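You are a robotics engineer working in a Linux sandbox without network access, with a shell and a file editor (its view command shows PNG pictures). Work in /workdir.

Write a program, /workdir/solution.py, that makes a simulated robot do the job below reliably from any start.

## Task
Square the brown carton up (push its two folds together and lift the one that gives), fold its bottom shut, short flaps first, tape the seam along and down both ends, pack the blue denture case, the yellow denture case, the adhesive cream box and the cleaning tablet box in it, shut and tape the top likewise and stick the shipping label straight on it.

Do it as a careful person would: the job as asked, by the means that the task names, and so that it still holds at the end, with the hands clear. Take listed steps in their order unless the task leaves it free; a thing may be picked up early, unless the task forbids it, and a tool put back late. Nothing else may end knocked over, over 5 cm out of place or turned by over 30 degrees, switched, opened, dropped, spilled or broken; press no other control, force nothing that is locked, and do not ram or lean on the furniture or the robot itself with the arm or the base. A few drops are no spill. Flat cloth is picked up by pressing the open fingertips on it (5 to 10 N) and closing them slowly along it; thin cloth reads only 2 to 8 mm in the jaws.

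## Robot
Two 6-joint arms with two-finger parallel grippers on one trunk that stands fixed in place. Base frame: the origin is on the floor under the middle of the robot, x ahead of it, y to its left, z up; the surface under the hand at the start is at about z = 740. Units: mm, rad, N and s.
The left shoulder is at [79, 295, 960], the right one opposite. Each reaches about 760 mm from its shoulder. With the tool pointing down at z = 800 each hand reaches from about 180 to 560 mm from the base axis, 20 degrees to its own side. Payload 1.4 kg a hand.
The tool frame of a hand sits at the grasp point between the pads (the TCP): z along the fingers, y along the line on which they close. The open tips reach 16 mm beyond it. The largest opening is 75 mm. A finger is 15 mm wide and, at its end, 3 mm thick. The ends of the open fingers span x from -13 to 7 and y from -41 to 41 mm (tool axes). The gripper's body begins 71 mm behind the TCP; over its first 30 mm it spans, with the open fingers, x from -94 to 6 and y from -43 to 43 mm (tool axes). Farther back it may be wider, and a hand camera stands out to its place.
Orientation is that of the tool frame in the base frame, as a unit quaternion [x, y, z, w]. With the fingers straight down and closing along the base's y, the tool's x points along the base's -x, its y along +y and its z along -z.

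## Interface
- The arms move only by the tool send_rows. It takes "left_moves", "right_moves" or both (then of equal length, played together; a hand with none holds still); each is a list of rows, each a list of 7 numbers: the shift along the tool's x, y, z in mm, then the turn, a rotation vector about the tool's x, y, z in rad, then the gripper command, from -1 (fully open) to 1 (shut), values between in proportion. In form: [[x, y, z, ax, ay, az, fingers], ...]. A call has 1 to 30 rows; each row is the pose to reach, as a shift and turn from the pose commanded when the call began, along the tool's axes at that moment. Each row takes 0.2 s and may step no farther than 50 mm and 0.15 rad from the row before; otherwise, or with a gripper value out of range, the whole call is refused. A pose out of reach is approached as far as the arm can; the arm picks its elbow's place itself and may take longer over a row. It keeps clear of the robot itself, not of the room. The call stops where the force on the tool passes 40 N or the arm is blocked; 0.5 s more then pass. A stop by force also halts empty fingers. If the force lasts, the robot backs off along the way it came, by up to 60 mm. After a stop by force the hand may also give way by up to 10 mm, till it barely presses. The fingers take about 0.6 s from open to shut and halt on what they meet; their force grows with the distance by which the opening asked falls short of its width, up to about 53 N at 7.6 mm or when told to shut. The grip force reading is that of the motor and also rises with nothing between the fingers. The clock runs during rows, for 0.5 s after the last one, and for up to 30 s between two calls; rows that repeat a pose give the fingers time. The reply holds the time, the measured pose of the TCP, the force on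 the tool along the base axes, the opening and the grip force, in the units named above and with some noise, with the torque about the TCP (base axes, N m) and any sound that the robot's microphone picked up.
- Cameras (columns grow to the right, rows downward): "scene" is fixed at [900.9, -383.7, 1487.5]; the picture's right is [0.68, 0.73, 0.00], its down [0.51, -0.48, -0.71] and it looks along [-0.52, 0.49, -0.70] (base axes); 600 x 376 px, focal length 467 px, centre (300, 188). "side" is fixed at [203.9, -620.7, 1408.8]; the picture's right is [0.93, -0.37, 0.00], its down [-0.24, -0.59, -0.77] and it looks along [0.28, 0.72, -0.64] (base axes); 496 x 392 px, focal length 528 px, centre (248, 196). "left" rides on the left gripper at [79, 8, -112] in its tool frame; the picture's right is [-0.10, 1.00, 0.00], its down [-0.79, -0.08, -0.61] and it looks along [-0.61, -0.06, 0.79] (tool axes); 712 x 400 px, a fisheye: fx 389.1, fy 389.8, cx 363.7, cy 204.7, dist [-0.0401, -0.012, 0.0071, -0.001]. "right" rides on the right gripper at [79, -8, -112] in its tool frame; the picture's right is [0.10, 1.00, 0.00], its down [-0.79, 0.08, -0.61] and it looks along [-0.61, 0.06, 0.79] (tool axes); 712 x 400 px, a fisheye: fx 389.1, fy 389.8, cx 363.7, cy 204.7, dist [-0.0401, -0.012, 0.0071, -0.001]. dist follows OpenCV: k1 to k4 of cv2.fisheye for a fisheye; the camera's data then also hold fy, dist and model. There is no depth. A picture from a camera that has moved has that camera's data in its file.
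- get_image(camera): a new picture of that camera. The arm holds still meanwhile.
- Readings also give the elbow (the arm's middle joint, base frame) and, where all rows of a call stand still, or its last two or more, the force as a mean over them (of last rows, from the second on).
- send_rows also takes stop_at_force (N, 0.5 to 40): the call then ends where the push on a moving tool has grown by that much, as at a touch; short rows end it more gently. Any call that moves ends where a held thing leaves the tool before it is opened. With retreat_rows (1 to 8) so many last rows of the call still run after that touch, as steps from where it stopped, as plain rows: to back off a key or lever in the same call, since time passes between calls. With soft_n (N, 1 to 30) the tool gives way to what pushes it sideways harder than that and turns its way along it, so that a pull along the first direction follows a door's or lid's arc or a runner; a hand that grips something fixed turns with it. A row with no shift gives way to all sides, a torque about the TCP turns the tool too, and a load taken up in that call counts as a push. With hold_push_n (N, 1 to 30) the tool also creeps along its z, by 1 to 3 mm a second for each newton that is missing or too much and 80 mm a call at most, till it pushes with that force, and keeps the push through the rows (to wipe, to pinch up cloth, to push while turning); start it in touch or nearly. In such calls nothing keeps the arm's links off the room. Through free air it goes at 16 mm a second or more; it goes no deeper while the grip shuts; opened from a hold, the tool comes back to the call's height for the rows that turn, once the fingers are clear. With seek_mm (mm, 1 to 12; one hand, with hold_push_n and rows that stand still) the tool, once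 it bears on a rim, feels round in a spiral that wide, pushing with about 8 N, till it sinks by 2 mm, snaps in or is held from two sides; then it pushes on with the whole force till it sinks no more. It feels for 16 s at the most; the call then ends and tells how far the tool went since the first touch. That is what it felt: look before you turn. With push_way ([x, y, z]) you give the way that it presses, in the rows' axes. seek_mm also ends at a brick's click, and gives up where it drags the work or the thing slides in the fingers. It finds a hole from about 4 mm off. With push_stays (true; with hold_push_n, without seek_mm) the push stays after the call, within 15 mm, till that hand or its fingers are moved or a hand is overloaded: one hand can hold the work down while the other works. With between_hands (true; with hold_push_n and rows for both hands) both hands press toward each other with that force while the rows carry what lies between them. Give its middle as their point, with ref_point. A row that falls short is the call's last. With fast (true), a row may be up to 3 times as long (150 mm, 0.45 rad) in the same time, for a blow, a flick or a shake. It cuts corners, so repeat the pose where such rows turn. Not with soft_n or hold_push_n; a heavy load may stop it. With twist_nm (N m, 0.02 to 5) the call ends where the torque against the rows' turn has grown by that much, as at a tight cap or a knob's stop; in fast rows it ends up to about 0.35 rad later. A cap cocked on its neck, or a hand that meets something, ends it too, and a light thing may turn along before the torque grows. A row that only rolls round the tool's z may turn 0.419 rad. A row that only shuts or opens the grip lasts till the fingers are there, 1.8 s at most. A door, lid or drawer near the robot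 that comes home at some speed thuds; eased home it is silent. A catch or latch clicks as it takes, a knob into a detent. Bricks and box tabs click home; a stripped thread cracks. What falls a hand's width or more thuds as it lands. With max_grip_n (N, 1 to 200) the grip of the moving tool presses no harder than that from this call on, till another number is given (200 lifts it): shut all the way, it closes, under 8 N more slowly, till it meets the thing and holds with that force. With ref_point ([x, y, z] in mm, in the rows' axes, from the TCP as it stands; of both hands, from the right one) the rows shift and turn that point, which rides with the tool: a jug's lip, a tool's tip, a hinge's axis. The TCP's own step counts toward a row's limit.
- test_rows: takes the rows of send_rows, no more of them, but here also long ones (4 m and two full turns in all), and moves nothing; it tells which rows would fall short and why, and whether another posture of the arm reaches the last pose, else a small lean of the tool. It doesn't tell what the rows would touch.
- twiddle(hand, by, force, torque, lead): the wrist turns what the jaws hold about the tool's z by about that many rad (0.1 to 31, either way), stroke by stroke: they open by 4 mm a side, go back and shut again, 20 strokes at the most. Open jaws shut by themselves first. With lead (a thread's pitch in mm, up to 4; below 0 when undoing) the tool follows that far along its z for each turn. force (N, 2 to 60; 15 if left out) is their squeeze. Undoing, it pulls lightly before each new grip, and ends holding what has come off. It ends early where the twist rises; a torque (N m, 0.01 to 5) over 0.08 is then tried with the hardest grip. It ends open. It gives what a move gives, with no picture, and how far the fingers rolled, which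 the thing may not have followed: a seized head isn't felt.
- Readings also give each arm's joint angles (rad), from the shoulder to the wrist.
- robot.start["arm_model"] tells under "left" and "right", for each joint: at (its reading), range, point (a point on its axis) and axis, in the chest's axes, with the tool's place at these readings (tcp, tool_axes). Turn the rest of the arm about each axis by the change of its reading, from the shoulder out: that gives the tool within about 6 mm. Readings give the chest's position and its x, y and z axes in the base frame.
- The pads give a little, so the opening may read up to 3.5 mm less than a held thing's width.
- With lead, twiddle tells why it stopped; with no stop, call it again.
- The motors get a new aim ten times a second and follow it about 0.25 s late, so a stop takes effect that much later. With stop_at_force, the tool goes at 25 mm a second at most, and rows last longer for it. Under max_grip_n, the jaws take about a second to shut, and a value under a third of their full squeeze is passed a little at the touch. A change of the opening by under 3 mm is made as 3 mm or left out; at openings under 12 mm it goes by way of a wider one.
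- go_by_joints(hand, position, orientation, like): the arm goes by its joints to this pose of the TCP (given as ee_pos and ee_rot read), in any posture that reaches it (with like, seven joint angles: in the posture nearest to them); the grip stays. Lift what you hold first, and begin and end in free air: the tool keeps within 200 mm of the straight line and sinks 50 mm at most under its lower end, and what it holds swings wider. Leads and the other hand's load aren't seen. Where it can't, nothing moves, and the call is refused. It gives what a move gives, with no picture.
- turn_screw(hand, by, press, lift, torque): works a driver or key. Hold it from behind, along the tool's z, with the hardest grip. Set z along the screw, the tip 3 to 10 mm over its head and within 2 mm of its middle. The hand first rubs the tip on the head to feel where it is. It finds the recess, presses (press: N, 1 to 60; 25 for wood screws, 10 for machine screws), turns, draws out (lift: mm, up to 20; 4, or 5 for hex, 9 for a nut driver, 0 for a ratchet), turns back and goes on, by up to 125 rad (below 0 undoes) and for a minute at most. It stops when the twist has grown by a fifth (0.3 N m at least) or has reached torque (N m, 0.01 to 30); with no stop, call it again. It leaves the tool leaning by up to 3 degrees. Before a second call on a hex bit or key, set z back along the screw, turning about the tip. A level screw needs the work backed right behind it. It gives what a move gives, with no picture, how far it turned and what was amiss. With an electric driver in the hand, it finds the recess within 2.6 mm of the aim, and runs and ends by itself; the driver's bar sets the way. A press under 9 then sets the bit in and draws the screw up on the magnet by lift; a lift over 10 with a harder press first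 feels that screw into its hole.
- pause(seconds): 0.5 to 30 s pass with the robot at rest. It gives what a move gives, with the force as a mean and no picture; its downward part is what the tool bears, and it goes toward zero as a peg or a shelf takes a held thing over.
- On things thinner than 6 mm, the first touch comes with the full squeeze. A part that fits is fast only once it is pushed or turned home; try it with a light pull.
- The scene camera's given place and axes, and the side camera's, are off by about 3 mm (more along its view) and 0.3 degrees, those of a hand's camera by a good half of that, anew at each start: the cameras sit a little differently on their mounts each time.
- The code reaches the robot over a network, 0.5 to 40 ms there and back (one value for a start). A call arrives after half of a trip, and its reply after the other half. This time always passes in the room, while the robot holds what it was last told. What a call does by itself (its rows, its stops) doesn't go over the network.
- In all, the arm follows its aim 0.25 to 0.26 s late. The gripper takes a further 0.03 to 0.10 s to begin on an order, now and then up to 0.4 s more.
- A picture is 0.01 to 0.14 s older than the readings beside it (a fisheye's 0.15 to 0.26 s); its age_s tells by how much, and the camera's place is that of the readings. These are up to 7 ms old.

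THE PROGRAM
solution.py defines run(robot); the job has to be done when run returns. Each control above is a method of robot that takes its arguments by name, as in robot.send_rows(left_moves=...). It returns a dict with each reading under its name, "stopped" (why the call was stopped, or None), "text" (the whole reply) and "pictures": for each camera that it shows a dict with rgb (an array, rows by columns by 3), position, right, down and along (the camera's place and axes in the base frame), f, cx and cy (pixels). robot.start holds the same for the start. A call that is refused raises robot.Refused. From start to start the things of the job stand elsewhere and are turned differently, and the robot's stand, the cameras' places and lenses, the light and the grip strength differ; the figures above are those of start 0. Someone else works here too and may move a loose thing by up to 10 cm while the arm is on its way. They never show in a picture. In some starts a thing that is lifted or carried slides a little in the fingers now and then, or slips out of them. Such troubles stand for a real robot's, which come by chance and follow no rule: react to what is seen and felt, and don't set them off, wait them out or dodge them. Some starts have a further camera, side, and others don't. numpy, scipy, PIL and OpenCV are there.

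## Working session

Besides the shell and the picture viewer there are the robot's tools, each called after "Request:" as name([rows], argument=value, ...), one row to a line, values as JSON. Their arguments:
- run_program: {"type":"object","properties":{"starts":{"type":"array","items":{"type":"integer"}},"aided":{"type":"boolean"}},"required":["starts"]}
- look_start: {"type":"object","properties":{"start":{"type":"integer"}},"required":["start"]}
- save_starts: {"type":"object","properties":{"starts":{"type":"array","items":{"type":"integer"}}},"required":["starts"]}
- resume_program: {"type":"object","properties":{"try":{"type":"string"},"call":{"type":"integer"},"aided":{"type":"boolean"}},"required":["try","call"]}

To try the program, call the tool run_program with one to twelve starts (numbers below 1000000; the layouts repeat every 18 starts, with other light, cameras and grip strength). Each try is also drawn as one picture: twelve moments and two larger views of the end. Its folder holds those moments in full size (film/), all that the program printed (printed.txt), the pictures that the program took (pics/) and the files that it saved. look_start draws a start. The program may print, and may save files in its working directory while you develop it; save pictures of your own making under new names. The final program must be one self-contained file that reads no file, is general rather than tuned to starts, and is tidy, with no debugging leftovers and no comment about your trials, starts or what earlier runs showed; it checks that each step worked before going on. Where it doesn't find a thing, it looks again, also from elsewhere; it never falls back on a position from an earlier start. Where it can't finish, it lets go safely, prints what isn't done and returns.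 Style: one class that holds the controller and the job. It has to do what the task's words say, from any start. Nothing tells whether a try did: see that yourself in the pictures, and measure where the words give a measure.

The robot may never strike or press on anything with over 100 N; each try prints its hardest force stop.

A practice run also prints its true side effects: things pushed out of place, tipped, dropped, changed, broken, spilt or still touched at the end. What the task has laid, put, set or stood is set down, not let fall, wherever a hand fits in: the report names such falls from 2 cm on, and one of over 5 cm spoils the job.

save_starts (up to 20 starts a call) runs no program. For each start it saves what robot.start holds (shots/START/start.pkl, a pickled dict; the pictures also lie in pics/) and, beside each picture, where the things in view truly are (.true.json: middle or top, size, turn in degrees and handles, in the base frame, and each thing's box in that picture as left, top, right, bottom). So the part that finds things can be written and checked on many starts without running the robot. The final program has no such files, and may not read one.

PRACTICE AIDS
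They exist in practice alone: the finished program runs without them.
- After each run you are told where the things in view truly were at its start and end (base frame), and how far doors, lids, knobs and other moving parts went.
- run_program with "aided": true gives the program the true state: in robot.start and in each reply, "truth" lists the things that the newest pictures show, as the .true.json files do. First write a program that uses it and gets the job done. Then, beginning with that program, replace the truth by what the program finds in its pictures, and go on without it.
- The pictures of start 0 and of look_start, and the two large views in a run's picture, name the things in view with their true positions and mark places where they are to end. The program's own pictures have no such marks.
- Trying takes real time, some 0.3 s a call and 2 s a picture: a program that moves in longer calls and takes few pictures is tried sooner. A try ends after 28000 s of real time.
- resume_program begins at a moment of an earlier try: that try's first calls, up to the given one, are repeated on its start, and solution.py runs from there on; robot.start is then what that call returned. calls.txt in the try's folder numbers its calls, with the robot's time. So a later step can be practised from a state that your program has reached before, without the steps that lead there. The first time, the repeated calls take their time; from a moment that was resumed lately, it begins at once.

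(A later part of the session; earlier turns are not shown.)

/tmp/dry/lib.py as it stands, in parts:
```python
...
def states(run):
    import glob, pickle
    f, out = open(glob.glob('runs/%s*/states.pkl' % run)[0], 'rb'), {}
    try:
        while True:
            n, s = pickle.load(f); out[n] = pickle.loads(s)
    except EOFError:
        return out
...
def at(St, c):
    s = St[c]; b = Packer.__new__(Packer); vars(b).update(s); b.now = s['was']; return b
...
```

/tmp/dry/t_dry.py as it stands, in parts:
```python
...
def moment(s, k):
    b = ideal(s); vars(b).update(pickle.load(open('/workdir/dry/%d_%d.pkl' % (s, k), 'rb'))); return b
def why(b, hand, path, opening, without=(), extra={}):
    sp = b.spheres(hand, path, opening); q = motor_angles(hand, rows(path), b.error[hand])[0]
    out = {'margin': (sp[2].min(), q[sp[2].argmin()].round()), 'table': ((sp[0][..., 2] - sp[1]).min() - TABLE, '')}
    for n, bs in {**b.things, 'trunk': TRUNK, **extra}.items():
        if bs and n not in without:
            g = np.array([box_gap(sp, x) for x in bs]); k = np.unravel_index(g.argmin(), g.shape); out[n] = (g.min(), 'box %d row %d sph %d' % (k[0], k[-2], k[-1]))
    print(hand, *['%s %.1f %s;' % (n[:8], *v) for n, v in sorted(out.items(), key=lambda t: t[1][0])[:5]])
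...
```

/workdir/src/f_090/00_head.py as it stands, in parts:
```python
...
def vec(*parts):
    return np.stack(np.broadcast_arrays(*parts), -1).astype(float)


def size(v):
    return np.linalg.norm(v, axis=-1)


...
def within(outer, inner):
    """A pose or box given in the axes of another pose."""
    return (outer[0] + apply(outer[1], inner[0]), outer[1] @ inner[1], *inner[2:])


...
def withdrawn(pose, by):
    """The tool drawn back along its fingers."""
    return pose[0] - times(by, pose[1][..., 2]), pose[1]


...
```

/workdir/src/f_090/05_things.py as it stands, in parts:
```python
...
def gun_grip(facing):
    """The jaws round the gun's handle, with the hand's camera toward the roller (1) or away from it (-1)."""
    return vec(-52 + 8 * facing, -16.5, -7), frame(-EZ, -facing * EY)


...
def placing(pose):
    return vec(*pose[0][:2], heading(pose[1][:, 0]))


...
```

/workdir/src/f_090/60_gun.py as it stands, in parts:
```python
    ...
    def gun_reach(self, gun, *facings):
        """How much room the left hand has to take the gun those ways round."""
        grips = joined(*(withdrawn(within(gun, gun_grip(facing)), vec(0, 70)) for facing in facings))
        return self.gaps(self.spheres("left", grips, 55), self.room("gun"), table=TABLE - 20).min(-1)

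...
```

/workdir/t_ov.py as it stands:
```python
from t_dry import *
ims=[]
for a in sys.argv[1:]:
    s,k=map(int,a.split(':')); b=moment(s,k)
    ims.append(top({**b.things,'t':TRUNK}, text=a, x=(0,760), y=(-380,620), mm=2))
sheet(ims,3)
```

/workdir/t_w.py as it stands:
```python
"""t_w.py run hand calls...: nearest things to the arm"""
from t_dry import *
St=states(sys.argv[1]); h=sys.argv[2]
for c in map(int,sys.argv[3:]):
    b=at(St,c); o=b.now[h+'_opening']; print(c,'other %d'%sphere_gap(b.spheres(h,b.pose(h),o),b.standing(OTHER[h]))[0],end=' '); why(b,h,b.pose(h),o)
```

View /workdir/v/a.png

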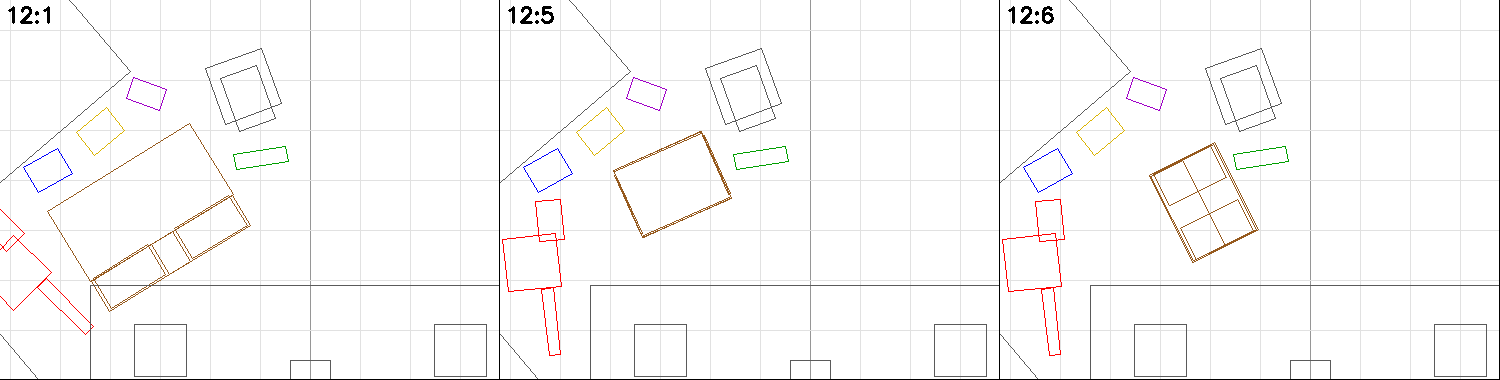

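```bash
cd /workdir; cat t_gs.py; python3 t_gs.py 090 | cut -c1-260; python3 t_gs.py 089 | cut -c1-260
```

```text
"""t_gs.py run a b: the gun's true seat (slide, pivot) for each call"""
from lib import *
def seat_err(b):
    T={t['name']:t for t in b.now.get('truth') or []}; t=T.get('red tape gun')
    if not t or b.held['left']!='gun': return None
    f=np.sign(b.seat['left'][1][0,0]); g=within(b.pose('left'),inverse(gun_grip(f))); e0,e1=((vec(*p)-g[0])@g[1] for p in (t['centre'],t['handles'][0]))
    return vec(e1[0],e1[2],deg(np.arctan2(e0[2]-e1[2],e0[0]-e1[0])),b.now['left_grip_force'],f)
if __name__=='__main__':
  import glob
  for d in sorted(glob.glob('runs/%s*'%sys.argv[1])):
    St=states(d[5:]); out=[]; last=None
    for c in sorted(St):
        if St[c]['held']['left']!='gun': last=None; continue
        e=seat_err(at(St,c))
        if e is None: continue
        if last is None: out.append('\n   |%+d %dN z%d'%(e[4],e[3],e[1])); n=0
        n+=1
        if last is None or abs(e[2]-last[2])>2.5 or abs(e[0]-last[0])>4: out.append('%d(%d):%d,%d°'%(c,n,e[0],e[2])); last=e
    print(d[5:],''.join(o if o[0]=='\n' else ' '+o for o in out).replace('\n  ',''))
090_start100  |-1 54N z-7 153(1):-90,0° 157(5):-92,-2° |+1 55N z-1 338(1):-96,0° 343(6):-90,0° 422(85):-97,0° |+1 55N z0 828(1):-97,0° 834(7):-91,0° 900(73):-96,-1° |-1 54N z-6 1040(1):-91,0°
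090_start102  |-1 56N z-6 251(1):-88,0° |+1 57N z0 440(1):-93,0° 445(6):-88,0° 555(116):-93,1° |-1 57N z-6 655(1):-89,0°
090_start103  |-1 54N z-7 152(1):-96,0° |+1 54N z0 339(1):-95,0° 343(5):-90,0° 424(86):-89,-4° |+1 54N z0 927(1):-94,0° 928(2):-101,-1° 931(5):-97,-1° 1029(103):-73,60° 1032(106):-95,59° 1034(108):-85,61° 1035(109):136,71° 1037(111):9,109° 1038(112):556,163° 1
090_start105  |-1 53N z-6 155(1):-88,0° |+1 53N z-1 339(1):-93,0° 343(5):-89,-10° |+1 52N z-1 848(1):-92,0° 914(67):-87,0° 933(86):-91,0° |-1 52N z-8 1058(1):-91,0°
090_start107  |-1 58N z-10 153(1):-94,0° |+1 57N z0 339(1):-93,0° 345(7):-88,0° 426(88):-94,0° |+1 58N z-1 473(1):-93,0° 494(22):-88,0° 557(85):-93,0°
090_start120  |-1 56N z-7 157(1):-88,0° |+1 57N z-1 343(1):-90,0° 420(78):-85,-1° |+1 57N z1 466(1):-90,0° |-1 57N z-6 816(1):-87,0°
090_start90  |-1 53N z-9 152(1):-91,0° |+1 52N z0 334(1):-94,0° 354(21):-90,0° 418(85):-96,0° 419(86):-93,-2° |+1 52N z-1 930(1):-96,0° 935(6):-92,0° 1014(85):-97,0° |-1 52N z-6 1143(1):-91,0°
090_start91  |-1 57N z-5 157(1):-92,0° |+1 57N z0 339(1):-96,0° 344(6):-89,0° 423(85):-94,0° |+1 57N z0 885(1):-97,0° 888(4):-89,-24° 889(5):-89,-18° 891(7):-84,-18° 901(17):-80,-18° 954(70):-72,-19°
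090_start92  |-1 59N z-5 155(1):-89,0° |+1 59N z0 340(1):-87,0° |+1 58N z0 794(1):-89,0° 821(28):-84,0° |-1 58N z-4 1005(1):-84,0°
090_start93  |-1 59N z-5 172(1):-93,0° |-1 60N z-6 304(1):-94,0° 306(3):-93,-2°
090_start97  |-1 56N z-5 154(1):-94,0° |+1 56N z0 400(1):-100,0° 404(5):-96,0° 485(86):-98,-3° |+1 56N z0 929(1):-97,0° 933(5):-93,0° |-1 57N z-4 1138(1):-94,0°
090_start99  |-1 51N z-6 155(1):-92,0° |+1 52N z0 341(1):-93,0° 345(5):-88,0° 426(86):-93,0° |+1 51N z0 899(1):-91,0° 904(6):-86,0° 988(90):-91,0° |-1 52N z-5 1112(1):-88,0°
089_start76  |-1 54N z-6 156(1):-91,0° |+1 54N z0 340(1):-93,0° |+1 54N z0 892(1):-92,0° |-1 54N z-6 1088(1):-91,0°
089_start77  |-1 50N z-3 155(1):-88,0° 162(8):-92,0° |+1 49N z-1 339(1):-97,0° 344(6):-92,0° 423(85):-98,0° |+1 50N z1 778(1):-94,0° 783(6):-89,0° 881(104):-94,0° |-1 49N z-3 1003(1):-92,0° 1009(7):-88,0°
089_start78  |-1 58N z-4 156(1):-93,0° |+1 57N z1 341(1):-94,0° 345(5):-89,0° 427(87):-93,0° |+1 58N z1 768(1):-95,0° 772(5):-90,0° |-1 57N z-3 995(1):-91,0°
089_start79  |-1 57N z-6 157(1):-94,0° |+1 56N z0 341(1):-99,0° 345(5):-95,0° 427(87):-100,0° |+1 57N z1 955(1):-96,0° 959(5):-92,0° 1041(87):-97,0° |-1 57N z-3 1263(1):-95,0°
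089_start80  |-1 51N z-10 154(1):-95,0° |+1 51N z0 340(1):-94,0° 344(5):-84,-22° 345(6):-88,-18° 346(7):-77,-14° 347(8):-84,-16° 359(20):-88,-16° 376(37):-88,-12° 383(44):-76,-13° 384(45):-84,-15° 390(51):-88,-17° 403(64):-82,-16° 411(72):-82,-19° 414(75):-81,
089_start83  |-1 60N z-8 157(1):-94,0° 158(2):-105,-2° 161(5):-108,-7° 163(7):-106,-2° 165(9):-106,0° |+1 59N z0 342(1):-99,0° 424(83):-95,0° 426(85):-99,0° |+1 60N z0 923(1):-93,0° |-1 59N z-5 1116(1):-92,0°
089_start84  |-1 56N z-5 156(1):-89,0° 160(5):-88,-4° |-1 56N z-5 254(1):-89,0°
089_start86  |-1 58N z-5 156(1):-89,0° |+1 57N z0 339(1):-92,0° 438(100):-88,0° 455(117):-92,0° |+1 57N z-1 826(1):-93,0° |-1 58N z-4 1021(1):-90,0°
089_start88  |-1 57N z-7 156(1):-92,0° 160(5):-88,0° |+1 58N z-1 340(1):-90,0° 425(86):-89,-3° |+1 58N z0 760(1):-87,0° |-1 58N z-3 955(1):-83,0° 959(5):-88,0°
089_start89  |-1 57N z-9 190(1):-91,0° |+1 57N z1 374(1):-95,0° 379(6):-89,0° 460(87):-93,0° |+1 57N z2 845(1):-94,0° 850(6):-87,0° 929(85):-92,0° |-1 56N z-5 1038(1):-89,0°
```

```bash
cd /workdir; grep -h -E "^  held|drooped" runs/090_*/dbg.txt | cut -c1-90; cat f/70_pack* | sed -n 1,200p
```

```text
  held 349 0.2 q58 0.8 q95 true x 1.6 roller 3.3
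  held 839 0.2 q56 0.4 q95 true x -0.8 roller 2.5
  held 451 1.1 q58 0.5 q93 true x 2.8 roller 2.2
  held 481 2.1 q58 0.2 q94 true x -0.3 roller 3.0
  held 350 1.6 q54 0.6 q95 true x -0.5 roller 1.1
  held 938 -5.4 q71 -13.5 q91 true x 6.4 roller 1.8
  held 969 -3.1 q62 0.2 q73 true x 9.0 roller 3.1
  held 350 2.3 q56 -9.9 q91 true x -2.8 roller 0.2
  held 859 0.1 q58 0.1 q58 true x -0.5 roller 1.6
  held 350 2.1 q63 0.2 q86 true x -0.2 roller 1.3
  held 484 1.6 q62 0.5 q90 true x 0.3 roller 3.7
  held 354 1.2 q58 0.2 q94 true x -0.3 roller 2.9
  held 477 1.7 q59 1.3 q87 true x 0.2 roller 0.3
  held 345 -0.2 q61 1.2 q94 true x 1.1 roller 2.9
  held 941 1.3 q59 0.5 q95 true x -2.5 roller 4.0
  held 350 1.2 q55 -0.2 q96 true x 0.6 roller 3.9
  held 896 2.5 q54 -20.5 q82 true x 0.5 roller 0.3
  held 351 2.0 q60 0.9 q93 true x 2.4 roller -3.5
  held 805 1.3 q58 0.8 q95 true x 1.3 roller -2.1
  held 411 -3.7 q64 0.1 q93 true x 0.8 roller 3.1
  held 940 1.2 q60 0.0 q95 true x -1.0 roller 5.8
  held 352 -1.4 q58 0.3 q92 true x 2.8 roller -1.9
  held 910 1.6 q61 0.2 q93 true x 2.3 roller -1.5

    # Packing

    def plan_taking(self, name, room, freedom, rest, *bounds):
        """The best way to pick a box up and to do the rest. freedom limits how far the jaws are off its middle, lean, tilt and twist.
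        Gives the room to spare, the hand, its opening and its path, and what rest gives besides its own room and its liking."""
        box, plans = within(self.at[name], HULLS[name][0]), []
        half, wide = box[2], min(75, 2 * box[2][1] + 14 + freedom[3])
        for hand, facing, flip in itertools.product(HANDS, (0, 180), (0, 180)):
            def plan(along, lean, tilt, twist, *way):
                grip = tool_at(vec(along, 0, half[2] - 12 - abs(tilt) * half[1] / 90), turn(EY, lean) @ frame(-EZ, EY))
                path = within((box[0], box[1] @ turn(EZ, facing + twist) @ turn(EX, tilt)), grip)
                path = shifted(withdrawn(path, vec(60, 14, 0, 20)), times(vec(0, 0, 0, 45), EZ))
                arm = self.spheres(hand, path, wide)
                own = least(self.gaps(arm, room, table=TABLE - 5).min(-1) - 3, 3 * box_gap(arm, box)[:, 1:3].min((-1, -2)) - 9, 12)
                spare, liking, *more = rest(hand, arm, grip, flip, tilt, *way)
                return own + spare + liking - (abs(along) / 8 + abs(lean) / 20 + abs(tilt) / 4 + abs(twist) / 6)[:, 0], least(own, spare), path, *more

            if size((box[0] - vec(60, 300 * SIDE[hand], 0))[:2]) < 760:
                rival = max([-10] + [other[0] for other in plans])
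                way, best = search(lambda *way: plan(*way)[0], *((-most, most) for most in freedom), *bounds, crowd=64, rounds=16, rival=rival)
                _, (spare,), *paths = plan(*way[:, None, None])
                plans.append((best, spare, hand, wide, *((places[0], axes[0]) for places, axes in map(rows, paths))))
                if getattr(self, "loud", 0): say("    ", hand, facing, flip, way.round(), best, spare)  #DEV
        if not plans:
            raise RuntimeError(f"the {name} is out of reach")
        return max(plans, key=lambda plan: plan[0])[1:]

    def setting_room(self, hand, name, grip, laid, boxes):
        """The room to spare for a box that goes along a path, and for the hand that holds it."""
        arm = self.spheres(hand, within(laid, grip), GOODS[name][1] + 8)
        return least(3 * self.gaps(arm, boxes, table=TABLE - 5).min(-1) - 3, clearance(outline(laid, GOODS[name] / 2, 2), boxes) + 4, 12)

    def plan_packing(self, name):
        carton, (*slot, yaw, play), half, out = self.at["carton"], SLOTS[name], GOODS[name] / 2, np.linspace(0, 1, 6)
        boxes = self.room(name, "carton") + walls(carton)

        def rest(hand, arm, grip, flip, slant, tilt, pitch, slide, *entry):
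            axes = turn(EZ, yaw + flip) @ spin(vec(tilt * (1 - out / 2), pitch, 0))
            low = np.maximum(apply(np.abs(axes), half)[..., 2] + 2, half[2] + (16 if slot[2] < -40 else 8))
            places = times(1 - out, vec(*slot) + times(slide, turn(EZ, yaw)[:, 0])) + times(out, vec(*entry, 135))
            laid = within(carton, (places + times(low, EZ), axes))
            return self.setting_room(hand, name, grip, laid, boxes), 0, within(laid, grip), laid

        return self.plan_taking(name, self.room(name), (15, 45, 6, 12), rest, (-27, 27), (-10, 10), (-play, play), (-50, 50), (-30, 30))

    def plan_fetching(self, name):
        """A way to set a box down where a hand can take it from straight above."""
        room, half = self.room(name), GOODS[name] / 2

        def rest(hand, arm, grip, flip, tilt, u, v, yaw):
            laid = resting(within(self.bench, (vec(u, v, vec(2, 60)), EYE))[0], turn(EZ, yaw + flip) @ turn(EX, tilt / 2), half)
            above = np.max([self.gaps(self.spheres(either, (laid[0][:, :1], leaning(0, 0, yaw + vec(0, 180))), 75), room, table=0) for either in HANDS], (0, 2))
            spare = least(self.setting_room(hand, name, grip, laid, [grown(box, 12) for box in room]), self.on_bench(outline(laid, half, 2)))
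            return spare, least(above, 25), within(laid, grip), laid

        return self.plan_taking(name, room, LOOSE_GRIP, rest, (-120, 150), (-340, 300), (-110, 110))

    def packing_place(self, name):
        """A place for the open carton between the arms, which leaves a hand room to take that box and lets it reach in."""
        *slot, twist, _ = SLOTS[name]

        def rest(hand, arm, grip, flip, tilt, x, y, yaw):
            place, axes = level(x, y, yaw, self.at["carton"][0][2]), turn(EZ, twist + flip)
            laid = within(place, (slot + times(vec(30, 165), EZ), axes @ turn(EX, np.clip(slot @ axes[:, 1], -22, 22))))
            reach = self.spheres(hand, within(laid, (grip[0], frame(-EZ, EY))))[2].min(-1).clip(-20, 10)
            spare = least(self.carton_room(x, y, yaw), clearance(arm, [grown(body(place, 118), vec(0, 18, 0))]), 20)
            return spare, reach - 10 - (np.hypot(x - 340, y - 50) / 15 + abs(yaw - 39) / 4 + apart(place, self.at["carton"]) / 15)[:, 0], place

        return row(self.plan_taking(name, self.room(name, "carton"), LOOSE_GRIP, rest, (290, 480), (-160, 300), (10, 70))[-1], 0)

    def plan_box(self, name, needed):
        """The way into the carton if it has the needed room, else perhaps one to a better place; and which of them it is.
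        The carton is moved first where that helps."""
        spare, *plan = self.plan_packing(name)
        say("plan", name, plan[0], spare)  #DEV
        if spare < 5:
            self.bring_carton(self.packing_place(name))
            self.open_wide()
            spare, *plan = self.plan_packing(name)
            say("plan", name, plan[0], spare)  #DEV
        if spare < needed:
            easier, *other = self.plan_fetching(name)
            say("fetch", other[0], easier)  #DEV
            if easier > max(spare + 2, -16):
                return *other, False
        if spare < -12:
            raise RuntimeError(f"there is no room to take the {name}")
        return *plan, True

    def carry(self, name, needed):
        """Takes a box into the carton, or to a better place. Tells whether it was let go in the carton."""
        hand, taking, setting, laid, packing = self.approach(name, lambda: self.plan_box(name, needed))
        upper = np.arange(len(setting[0]) // 2, len(setting[0]))
        self.make_way(hand, row(setting, [-1, 0]))
        self.follow(20, **{hand: withdrawn(row(taking, 2), vec(55, 22))})
        self.move(5, **{hand: row(taking, 2)})
        for near in 0, 5, 8:
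            self.settle(hand, rounds=int(self.behind(hand) > near))
        self.show("at " + name, hand[0], self.at[name])  #DEV
        if self.behind(hand) > 12 or not GOODS[name][2] - 6 < self.jaws(hand, 0, max_grip_n=12) < GOODS[name][1] + 12:
            say("MISSED", self.now[hand + "_opening"])  #DEV
            self.jaws(hand, 75, max_grip_n=200)
            self.move(**{hand: row(taking, 0)})
            return False
        say("width", self.now[hand + "_opening"])  #DEV
        self.hold(hand, name, within(inverse(row(setting, 0)), row(laid, 0)))
        self.move(8, **{hand: row(taking, 3)})
        if self.grips(hand):
            self.travel(hand, row(setting, -1))
        arrived = self.grips(hand)
        if arrived:
            self.settle(hand, rounds=1)
            if not (self.follow(30, **{hand: row(setting, upper[::-1])}) and self.move(9, **{hand: row(setting, 0)}) and self.behind(hand) < 22 - 2 * needed):
                self.move(12, **{hand: row(setting, upper)})
                raise RuntimeError(f"the {name} doesn't go down")
            self.show("down", hand[0], self.at["carton"])  #DEV
            self.peek(hand); say("     item", (EVER[name]["centre"] - row(laid, 0)[0]) @ self.at["carton"][1], EVER[name]["tilt"])  #DEV
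            self.at[name] = level(*placing(row(laid, 0)), TABLE + SHAPES[name][1])
            self.jaws(hand, GOODS[name][1] + (8 if packing else 16))
            self.move(12, **{hand: setting})
        self.hold(hand, None)
        self.jaws(hand, GOODS[name][1] + 16, max_grip_n=200)
        return arrived and packing

    def spot_inside(self, name, views):
        """Where a box best shows in the carton, in the carton's axes, and how well."""
        x, y, under, yaw, _ = SLOTS[name]

        def pose(*place):
            return level(*place, under + SHAPES[name][1])

        place, quality = self.fit(name, lambda *place: shape(name, within(self.at["carton"], pose(*place))), (x, y, yaw), (45, 35, 40), views, walls(self.at["carton"]))
        say("     in", place, "q%d" % (100 * quality))  #DEV
        return pose(*place), quality

    def pack(self):
        """The easiest of the three lower boxes goes in first; the last box lies on them."""
        self.open_wide()
        demands = {name: [-12, -12, -6, -3, 0, 3] for name in GOODS}
        while waiting := [name for name in GOODS if name not in self.load]:
            name = waiting[0] if len(waiting) < 3 else max(waiting[:-1], key=lambda name: self.plan_packing(name)[0])
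            if not demands[name]:
                raise RuntimeError(f"the {name} can't be taken")
            self.stage(name)  #DEV
            packed = self.carry(name, demands[name].pop())
            pose, quality = self.spot_inside(name, self.seek("carton"))
            if packed or quality > SEEN:
                self.load[name], self.things[name] = pose, []
            else:
                self.seek(name)
            say("  inside", *(((EVER[n]["centre"] - self.at["carton"][0]) @ self.at["carton"][1]).round() for n in self.load), [round(EVER[n]["tilt"]) for n in self.load])  #DEV
```

```bash
cd /workdir; grep -h -A1 "^pinch" runs/090_*/dbg.txt runs/089_*/dbg.txt | grep -v "^--" | grep -E "^pinch|^    " | cut -c1-100 | uniq | head -70; ./c.sh 090 107 590 660 170 | head -40; sed -n 1,12p f/10_see.py
```

```text
pinch 16.6 [416.5 -10.6  15.1  43.4 159.   56.4 108.7] 28.8
pinch 13.4 [394.8  45.1   6.4  46.5 149.5  57.  126.5] 14.5
    12.6 23.8 143.1 46.7 8.1
pinch 30.1 [390.2 221.8  29.3  52.7 156.4  47.   92.3] -24.2
    -12.4 -11.8 143.3 12.8 -7.3
pinch 29.5 [390.6 227.9  29.   56.  153.4  47.3  92. ] -24.2
    -13.1 -13.6 143.2 14.6 -3.2
pinch 29.1 [392.  227.3  28.2  52.  154.9  49.1  92.7] -25.7
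    -14.3 -14.7 143.3 14.2 -3.3
pinch 29.9 [389.  228.7  28.4  55.3 153.2  48.8  92.5] -24.4
    -13.3 -12.9 143.1 14.6 -4.5
pinch 19.8 [436.7  33.3  19.3  56.3 146.6  46.6 104.8] 20.9
pinch 18.4 [418.1  32.   19.8  57.9 150.9  48.4 108.6] 29.9
pinch 21.9 [416.7  38.   16.7  57.5 151.4  44.2 106.3] 29.6
pinch 18.0 [338.5   9.9  17.9  59.9 154.9  48.2 120.6] 29.4
pinch 14.4 [339.    3.4  14.6  59.9 156.8  46.4 114.2] 29.2
pinch 18.9 [413.1  -2.5  15.5  46.7 156.1  53.9 109.8] 28.9
pinch 15.6 [407.4  -8.8   7.1  43.3 152.5  53.8 112.8] 7.1
    8.9 42.1 143.4 15.5 21.0
pinch 27.2 [365.6 236.6  26.5  48.4 144.9  51.9  92.5] -10.5
    7.5 6.9 143.3 8.5 -11.7
pinch 25.9 [419.  130.5  24.2  45.4 158.6  59.3  97.3] -17.2
    4.6 7.3 143.1 -3.5 -23.3
pinch 51.2 [383.5 165.4  24.1  55.4 150.9  51.1 102.2] -18.0
    15.0 15.9 143.0 -7.3 -27.2
pinch 21.5 [432.9  32.5  19.1  56.1 147.9  48.9 105.7] 23.6
pinch 17.5 [432.8  64.1  17.   57.1 146.4  47.8 108.1] 20.4
pinch 20.6 [426.6  61.2  18.3  58.  146.6  50.  109.1] 21.7
pinch 16.5 [403.8   7.9  16.8  57.3 153.9  53.4 116.4] 29.9
pinch 29.0 [397.3  52.4  25.5  59.9 155.7  53.  107. ] 8.1
    20.3 20.2 142.7 1.3 25.8
pinch 23.4 [347.3   5.   36.   44.  164.3  60.  110.9] 23.4
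pinch 19.5 [447.  -45.3  12.3  43.  155.2  44.2 111.9] 19.4
pinch 13.1 [430.5  21.8   9.5  44.4 123.9  58.2 117.7] 29.2
pinch 19.2 [441.3  51.2   5.4  58.   98.   60.  103.3] -11.3
    -6.6 26.2 142.5 57.2 -3.9
pinch 5.2 [420.2  52.1   5.2  53.2 127.   55.6 114.6] 30.8
pinch 28.3 [451.5   8.8  16.3  48.2 150.5  50.2 103. ] 15.1
pinch 16.9 [424.2  40.5   3.7  56.4 111.2  46.7 123. ] 20.6
pinch 27.9 [380.3  49.3  21.   52.4 157.3  46.5 114.3] 33.7
pinch 21.1 [355.5  11.1  21.2  60.  155.1  47.5 116.3] 30.4
pinch 28.5 [401.3  46.   24.2  55.  161.   49.7 106.4] 19.5
pinch 23.8 [374.2  54.7  23.1  58.6 158.3  49.  115.1] 33.5
pinch 27.1 [447.7 -77.8  11.3  44.4 154.5  50.4 111.5] 13.4
    23.5 23.1 143.5 42.1 -4.4
pinch 10.4 [428.    6.2   4.7  53.  108.8  44.2 130. ] 28.7
pinch 35.1 [400.1  45.9  21.2  51.3 156.9  46.1 107.5] 30.8
pinch 19.7 [381.1  49.6  19.8  57.  156.7  49.3 114.1] 34.3
pinch 29.4 [430.5  30.5  18.1  43.  158.5  53.7 106.2] 27.0
pinch 16.9 [411.5  37.   18.7  56.3 152.1  50.  112.6] 29.8
pinch 11.0 [414.1  23.4  16.8  55.9 148.9  56.3 107.8] 25.2
pinch 13.6 [386.8  55.    4.6  44.6 150.5  56.4 125.4] 14.0
    11.6 38.5 143.2 48.9 1.8
pinch 27.5 [379.9  50.2  23.7  59.6 149.7  53.4 112.1] 32.9
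pinch 20.1 [385.4 -17.2  19.5  59.5 155.8  50.7 119.4] 28.3
pinch 27.0 [411.1  -3.3  18.   49.1 159.8  57.2 107.4] 27.4
pinch 15.5 [384.9   8.6   6.9  50.5 152.1  59.2 129.1] 14.5
    15.6 17.2 142.9 15.6 -2.8
591 gap 146 btf=6 [454 8 893] -162 t91 |l [-15 70 37] e [-1 -3 1] 0 F [0 -9 0] |r [-14 -76 36] e [1 -2 1] 2 F [0 9 1]
593 gap 147 btf=6 [458 9 839] -88 |l [-6 71 40] e [-1 -2 2] 1 F [0 -10 -1] |r [-4 -76 41] e [1 -3 3] 2 F [0 9 1]
 seen 602 carton q93 [417 1 839] 96 err [0 -2 0] [0 0 0] shear -0.2 +1 flaps [0 90 90 90] [90 0 0 0]
STAGE 602 851s the carton doesn't turn over
pinch 15.6 [407.4 -8.8 7.1 43.3 152.5 53.8 112.8] 7.1
 8.9 42.1 143.4 15.5 21.0
609 gap 147 btf=6 [459 12 839] -74 |l [-36 73 1] e [2 0 1] 0 F [0 -11 -2] |r [-39 -74 0] e [-1 0 0] 0 F [-1 8 0]
611 gap 147 btf=6 [457 9 847] 13 |l [-35 73 9] e [2 -1 -1] 1 F [0 -10 -1] |r [-38 -74 9] e [-1 -1 -1] 0 F [-1 8 1]
613 gap 147 btf=6 [453 7 842] 14 |l [-33 73 19] e [0 0 0] 1 F [0 -9 0] |r [-32 -74 21] e [1 -1 2] 0 F [0 8 2]
615 gap 146 btf=6 [448 4 828] 11 t91 |l [-27 72 27] e [0 -1 0] 1 F [0 -9 0] |r [-26 -75 28] e [0 -1 1] 1 F [0 8 0]
617 gap 147 btf=6 [441 2 809] 10 t91 |l [-19 73 33] e [0 -1 0] 1 F [0 -10 0] |r [-19 -75 33] e [0 -1 0] 1 F [1 8 1]
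619 gap 146 btf=6 [11 -70 0] t91 |l [-10 73 36] e [0 -1 0] 1 F [0 -9 0] |r [-8 -74 38] e [2 -1 2] 1 F [1 8 0]
621 gap 146 btf=6 [4 -70 -1] t91 |l [0 72 40] e [0 -1 2] 1 F [-1 -9 0] |r [1 -74 41] e [1 0 3] 1 F [0 8 -1]
MOVED 625 red tape gun [-13 14 0] -5 [208 462]
 seen 631 carton q95 [409 -15 791] -172 err [0 -1 0] [0 0 0] shear -0.2 +0 flaps [90 90 0 90] [0 0 90 0]
STAGE 631 895s the long flaps don't stay out
pair left [-1.7 0 0.1] 20.0
pair right [29.5 -0.1 -0.1] 19.3
pair left [-2 -1.9 0.5] 19.9
pair right [29.3 0 -0.2] 19.3
637 spread btf=-40 Ftf=-40 [410 -13 748] 8 |l [3 93 75] e [0 -2 0] 1 F [0 0 0] |r [11 -94 79] e [3 1 2] 1 F [-1 -1 1]
 seen 646 carton q93 [408 -12 791] 8 err [1 -2 0] [0 0 0] shear 0.2 +0 flaps [0 -15 1 -15] [0 -1 2 1]
STAGE 646 922s cleaning tablet box
plan cleaning tablet box right 11.9
 seen 649 cleani q96 [0.5 -1.3 -0.4]
655 at cleaning tablet box btf=-14 Ftf=-15 [408 -12 748] 8 |r [0 4 6] e [0 4 2] 1 F [0 0 0]
width 45.6


# Colours as ranges: the least and most hue, the least and most saturation, the least brightness, and their worth.
WHITE, STICKER = (-99, 399, -1, 0.16, 2.1, 1), (-99, 399, -1, 0.2, 1.5, 0)
COLOURS = {"carton": [(20, 46, 0.25, 0.5, 0.2, 1), (20, 60, 0.4, 2, 0.2, 0)], "gun": [(-15, 14, 0.42, 2, 0.3, 1)], "label": [WHITE],
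           "blue denture case": [(195, 230, 0.36, 2, 0.3, 1), (198, 228, 0.15, 2, 1.5, 1), STICKER],
           "yellow denture case": [(34, 62, 0.52, 2, 0.5, 1), (30, 62, 0.8, 2, 0.4, 1), (44, 66, 0.22, 2, 2.2, 1), STICKER],
           "cleaning tablet box": [(236, 330, 0.11, 2, 0.2, 1)], "adhesive cream box": [WHITE, (110, 185, 0.12, 2, 1, 1)],
           "tape": [(15, 44, 0.55, 2, 0.7, 1), (10, 44, 0.1, 2, 1.9, 1)]}
CARD = vec(2.36, 2, 1.5)
FAINT, GLIMPSED, SEEN, WELL_SEEN = 0.4, 0.55, 0.7, 0.85
# A finger's and the palm's corners, as the hand's own camera sees them.
```

```bash
cd /workdir; python3 t_w.py 090_start107 left 603 604 605 606 607 608 609 621 623 624 625 626 | cut -c1-200; python3 - <<'E'
from t_dry import *
St=states('090_start107'); last=None
for c in range(560,632):
    b=at(St,c); t=[t for t in b.now.get('truth') or [] if 'gun' in t['name']]
    if t and (last is None or size(vec(*t[0]['centre'])-last)>1): last=vec(*t[0]['centre']); print(c,last,t[0]['yaw'],placing(b.at['gun']))
    elif t: print(c,end=' ')
E
grep -E "STAGE|gun" runs/090_start107/dbg.txt | sed -n '/cream/,$p' | cut -c1-150 | head -30; python3 t_ov.py 17:1 17:6 3:5
```

```text
603 other 256 left trunk 9.9 box 0 row 0 sph 47; margin 23.3 [ 21.   6. 152. -28.  66.  34.]; carton 28.2 box 0 row 0 sph 3; gun 66.5 box 2 row 0 sph 0; table 93.6 ;
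604 other 200 left trunk 9.9 box 0 row 0 sph 47; margin 23.3 [ 21.   6. 152. -28.  66.  34.]; carton 28.0 box 0 row 0 sph 3; gun 66.8 box 2 row 0 sph 0; table 93.7 ;
605 other 184 left trunk 9.9 box 0 row 0 sph 47; carton 20.1 box 0 row 0 sph 3; margin 23.8 [ 22.   7. 151. -29.  67.  35.]; gun 68.9 box 2 row 0 sph 0; table 93.7 ;
606 other 168 left trunk 10.9 box 0 row 0 sph 47; carton 11.9 box 0 row 0 sph 1; margin 24.8 [ 24.   8. 150. -30.  68.  36.]; gun 70.5 box 2 row 0 sph 0; table 93.1 ;
607 other 166 left carton 9.5 box 0 row 0 sph 3; trunk 12.2 box 0 row 0 sph 47; margin 25.1 [ 24.   8. 150. -30.  68.  36.]; gun 70.9 box 2 row 0 sph 0; table 94.5 ;
608 other 144 left carton -0.5 box 0 row 0 sph 3; trunk 14.4 box 0 row 0 sph 47; margin 26.6 [ 26.  10. 148. -30.  70.  37.]; gun 71.5 box 2 row 0 sph 0; table 94.2 ;
609 other 143 left carton -1.2 box 0 row 0 sph 3; trunk 14.8 box 0 row 0 sph 47; margin 26.6 [ 26.  10. 148. -30.  70.  37.]; gun 71.7 box 2 row 0 sph 0; table 94.9 ;
621 other 142 left carton -8.4 box 0 row 0 sph 1; gun 10.7 box 1 row 0 sph 28; margin 14.5 [12. 65. 68. 74. 32. 23.]; table 47.0 ; blue den 75.8 box 0 row 0 sph 48;
623 other 196 left gun -13.3 box 1 row 0 sph 28; margin 10.6 [ 8. 66. 68. 77. 32. 16.]; carton 17.1 box 0 row 0 sph 1; table 41.6 ; lever 71.2 box 0 row 0 sph 51;
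624 other 257 left gun -13.3 box 1 row 0 sph 28; margin 10.6 [ 8. 66. 68. 77. 32. 16.]; carton 23.9 box 0 row 0 sph 1; table 41.6 ; lever 71.2 box 0 row 0 sph 51;
625 other 181 left carton -8.4 box 0 row 0 sph 1; margin 14.1 [16. 46. 76. 74. 49.  7.]; trunk 58.3 box 2 row 0 sph 51; gun 62.7 box 2 row 0 sph 8; lever 85.9 box 0 row 0 sph 51;
626 other 133 left margin 21.3 [ 32.   9.  90.  67.  79. -10.]; trunk 54.2 box 2 row 0 sph 51; carton 82.8 box 0 row 0 sph 3; lever 103.0 box 0 row 0 sph 51; wall 110.3 box 0 row 0 sph 50;
560 [406. 257. 815.] -64.0 [406.  253.  -64.2]
561 [407. 255. 801.] -65.0 [406.  253.  -64.2]
562 [407. 255. 787.] -65.0 [406.  253.  -64.2]
563 [406. 255. 772.] -65.0 [406.  253.  -64.2]
564 [405. 255. 769.] -64.0 [406.  253.  -64.2]
565 566 567 596 597 598 599 600 601 602 603 623 [400. 261. 769.] -66.0 [406.  253.  -64.2]
624 625 [386. 275. 769.] -71.0 [406.  253.  -64.2]
626 627 628 629 630 631 STAGE 819 1258s adhesive cream box
STAGE 847 1309s the long flaps don't stay folded
STAGE 847 1309s the short flaps don't stay folded
STAGE 847 1309s the carton doesn't get to its place
STAGE 893 1393s long flaps
STAGE 948 1461s hold
STAGE 970 1478s take gun
  seen 973 gun q90 [ 2.3 -1.7  2.2]
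STAGE 973 1485s TROUBLE the tape gun is out of reach
  seen 986 gun q95 [ 1.4 -2.4  0.3]
STAGE 986 1503s gun rest [-96.5 249.6 -56.1] 25
STAGE 986 1503s TROUBLE the tape gun is out of reach
  seen 997 gun q93 [ 2.3 -0.5  0.3]
STAGE 997 1512s gun rest [-96.5 249.6 -56.1] 25
STAGE 997 1512s TROUBLE the tape gun is out of reach
  seen 1008 gun q92 [ 2.6 -0.5  1.6]
STAGE 1008 1520s gun rest [-96.5 249.6 -56.1] 25
STAGE 1008 1520s TROUBLE the tape gun is out of reach
STAGE 1012 1524s FAILED the tape gun is out of reach
STAGE 1012 1524s return gun
STAGE 1012 1524s TROUBLE the tape gun is out of reach
  seen 1023 gun q92 [ 1.4 -0.3  1.3]
STAGE 1023 1531s return gun
STAGE 1023 1531s TROUBLE the tape gun is out of reach
  seen 1034 gun q92 [ 1.6 -0.1  1.3]
STAGE 1034 1538s return gun
STAGE 1034 1538s TROUBLE the tape gun is out of reach
  seen 1045 gun q92 [ 1.2 -0.3  1.3]
STAGE 1045 1545s return gun
STAGE 1045 1545s TROUBLE the tape gun is out of reach
```

View /workdir/v/a.png

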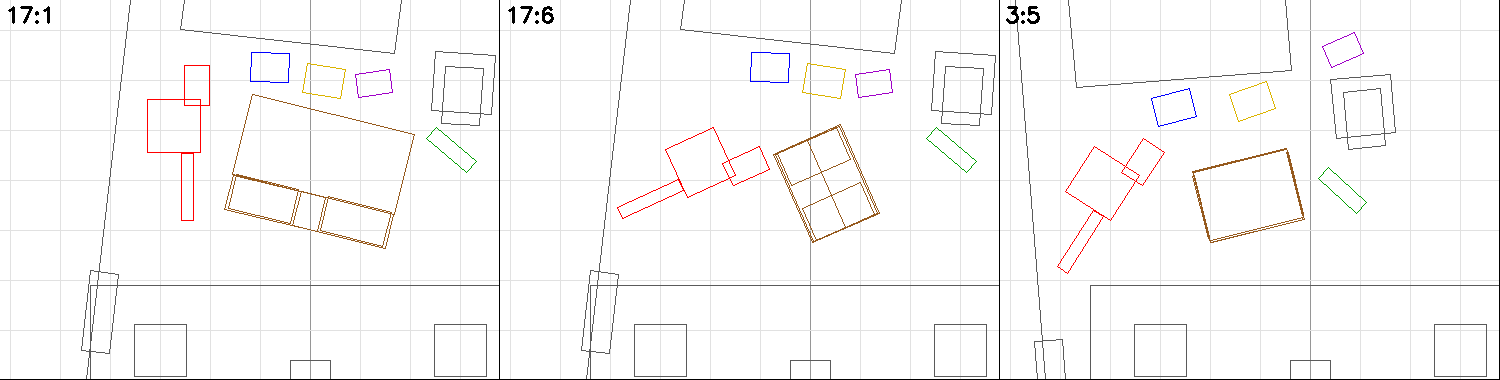

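```bash
cd /workdir; python3 - <<'E'
from t_dry import *
St=states('090_start107'); b=at(St,986)
print(placing(b.at['gun']), placing(b.bench))
for f in (1,-1):
    why(b,'left',withdrawn(within(b.at['gun'],gun_grip(f)),vec(0,70)),55,('gun',))
b=at(St,566)
for f in (1,-1):
    why(b,'left',withdrawn(within(b.at['gun'],gun_grip(f)),vec(0,70)),55,('gun',))
for s in range(18):
    b0=moment(s,1); b=moment(s,5)
    print(s,'home',placing(b0.at['gun']).round(),b0.gun_reach(b0.at['gun'],-1).round(),b0.gun_reach(b0.at['gun'],1).round(),'rest',placing(b.at['gun']).round(),b.gun_reach(b.at['gun'],-1).round(),b.gun_reach(b.at['gun'],1).round())
E
grep -h "gun rest" runs/090_*/dbg.txt runs/089_*/dbg.txt | cut -d' ' -f4- | uniq
```

```text
[388.3 273.3 -68.8] [440.   -3.6  -6.1]
left wall -9.0 box 0 row 0 sph 25; table 6.0 ; margin 19.1 [-10.  12. 127.  39.  90.  99.]; trunk 51.5 box 2 row 0 sph 51; lever 59.8 box 0 row 0 sph 51;
left wall -14.9 box 0 row 0 sph 47; table 6.0 ; margin 47.9 [  3.  16. 122.  40.  90. -67.]; trunk 52.3 box 2 row 1 sph 51; lever 72.8 box 0 row 0 sph 51;
left table 6.0 ; margin 9.2 [ -5.  14. 125.  39.  90. 109.]; wall 12.7 box 0 row 0 sph 25; trunk 52.1 box 2 row 0 sph 51; lever 64.1 box 0 row 0 sph 51;
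left table 6.0 ; wall 10.4 box 0 row 0 sph 47; margin 46.5 [  7.  20. 117.  41.  90. -59.]; trunk 51.8 box 2 row 1 sph 51; lever 76.1 box 0 row 0 sph 51;
0 home [520. 374.   3.] 26.0 -147.0 rest [378. 361. -45.] 25.0 15.0
1 home [520. 381.   2.] 26.0 -141.0 rest [378. 372. -43.] 26.0 15.0
2 home [469. 350.   1.] 26.0 -147.0 rest [352. 342. -46.] 26.0 15.0
3 home [420. 433.   4.] 26.0 -114.0 rest [358. 425. -33.] 26.0 15.0
4 home [550. 325.   1.] 26.0 -160.0 rest [524. 295. -61.] 14.0 14.0
5 home [418. 395.   9.] 26.0 -148.0 rest [356. 368. -42.] 22.0 15.0
6 home [414. 492.   8.] 26.0 -99.0 rest [329. 481. -22.] 26.0 15.0
7 home [534. 299.   3.] 26.0 -146.0 rest [388. 266. -62.] 15.0 16.0
8 home [467. 462.   5.] 26.0 -112.0 rest [349. 454. -28.] 26.0 15.0
9 home [518. 359.   6.] 26.0 -158.0 rest [376. 329. -51.] 18.0 16.0
10 home [468. 367.  14.] 26.0 -139.0 rest [349. 330. -48.] 17.0 15.0
11 home [470. 428.  11.] 26.0 -146.0 rest [355. 401. -36.] 26.0 15.0
12 home [197. 561.  45.] 6.0 -109.0 rest [201. 542.   6.] 25.0 15.0
13 home [502. 425.   7.] 26.0 -137.0 rest [367. 406. -37.] 26.0 15.0
14 home [464. 374.   8.] 26.0 -159.0 rest [362. 332. -49.] 15.0 15.0
15 home [355. 354.   4.] 12.0 -147.0 rest [347. 340. -46.] 21.0 15.0
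16 home [494. 334.  -2.] 26.0 -146.0 rest [359. 333. -48.] 26.0 15.0
17 home [474. 262.   0.] 26.0 -137.0 rest [412. 247. -66.] 15.0 15.0
gun rest [-83.  253.2 -53.5] 26
gun rest [ 17.7 260.8 -39.7] 28
gun rest [-94.2 262.3 -42.7] 28
gun rest [ 31.7 260.7 -46.7] 27
gun rest [-58.1 246.8 -58. ] 25
gun rest [-96.5 249.6 -56.1] 25
gun rest [ 31.  260.8 -40. ] 28
gun rest [-99.8 260.9 -46.5] 27
gun rest [-60.3 266.7 -41.2] 28
gun rest [ 53.5 340.  -10. ] -69
gun rest [-69.8 265.5 -42.3] 28
gun rest [ -4.5 267.7 -37.8] 29
gun rest [-106.9  243.4  -60.2] 24
gun rest [-99.2 256.7 -50.1] 26
gun rest [-101.7  253.2  -53.4] 26
gun rest [-25.7 263.3 -44.4] 28
gun rest [-50.8 276.3 -23.1] 32
gun rest [-100.2  241.5  -61.6] 24
gun rest [-86.9 276.7 -23.7] 32
gun rest [-77.1 264.7 -42.7] 28
gun rest [ 14.  262.1 -37.6] 28
gun rest [-74.3 252.8 -53.8] 26
gun rest [-92.5 266.9 -39.6] 29
gun rest [-96.4 249.9 -56.2] 25
```

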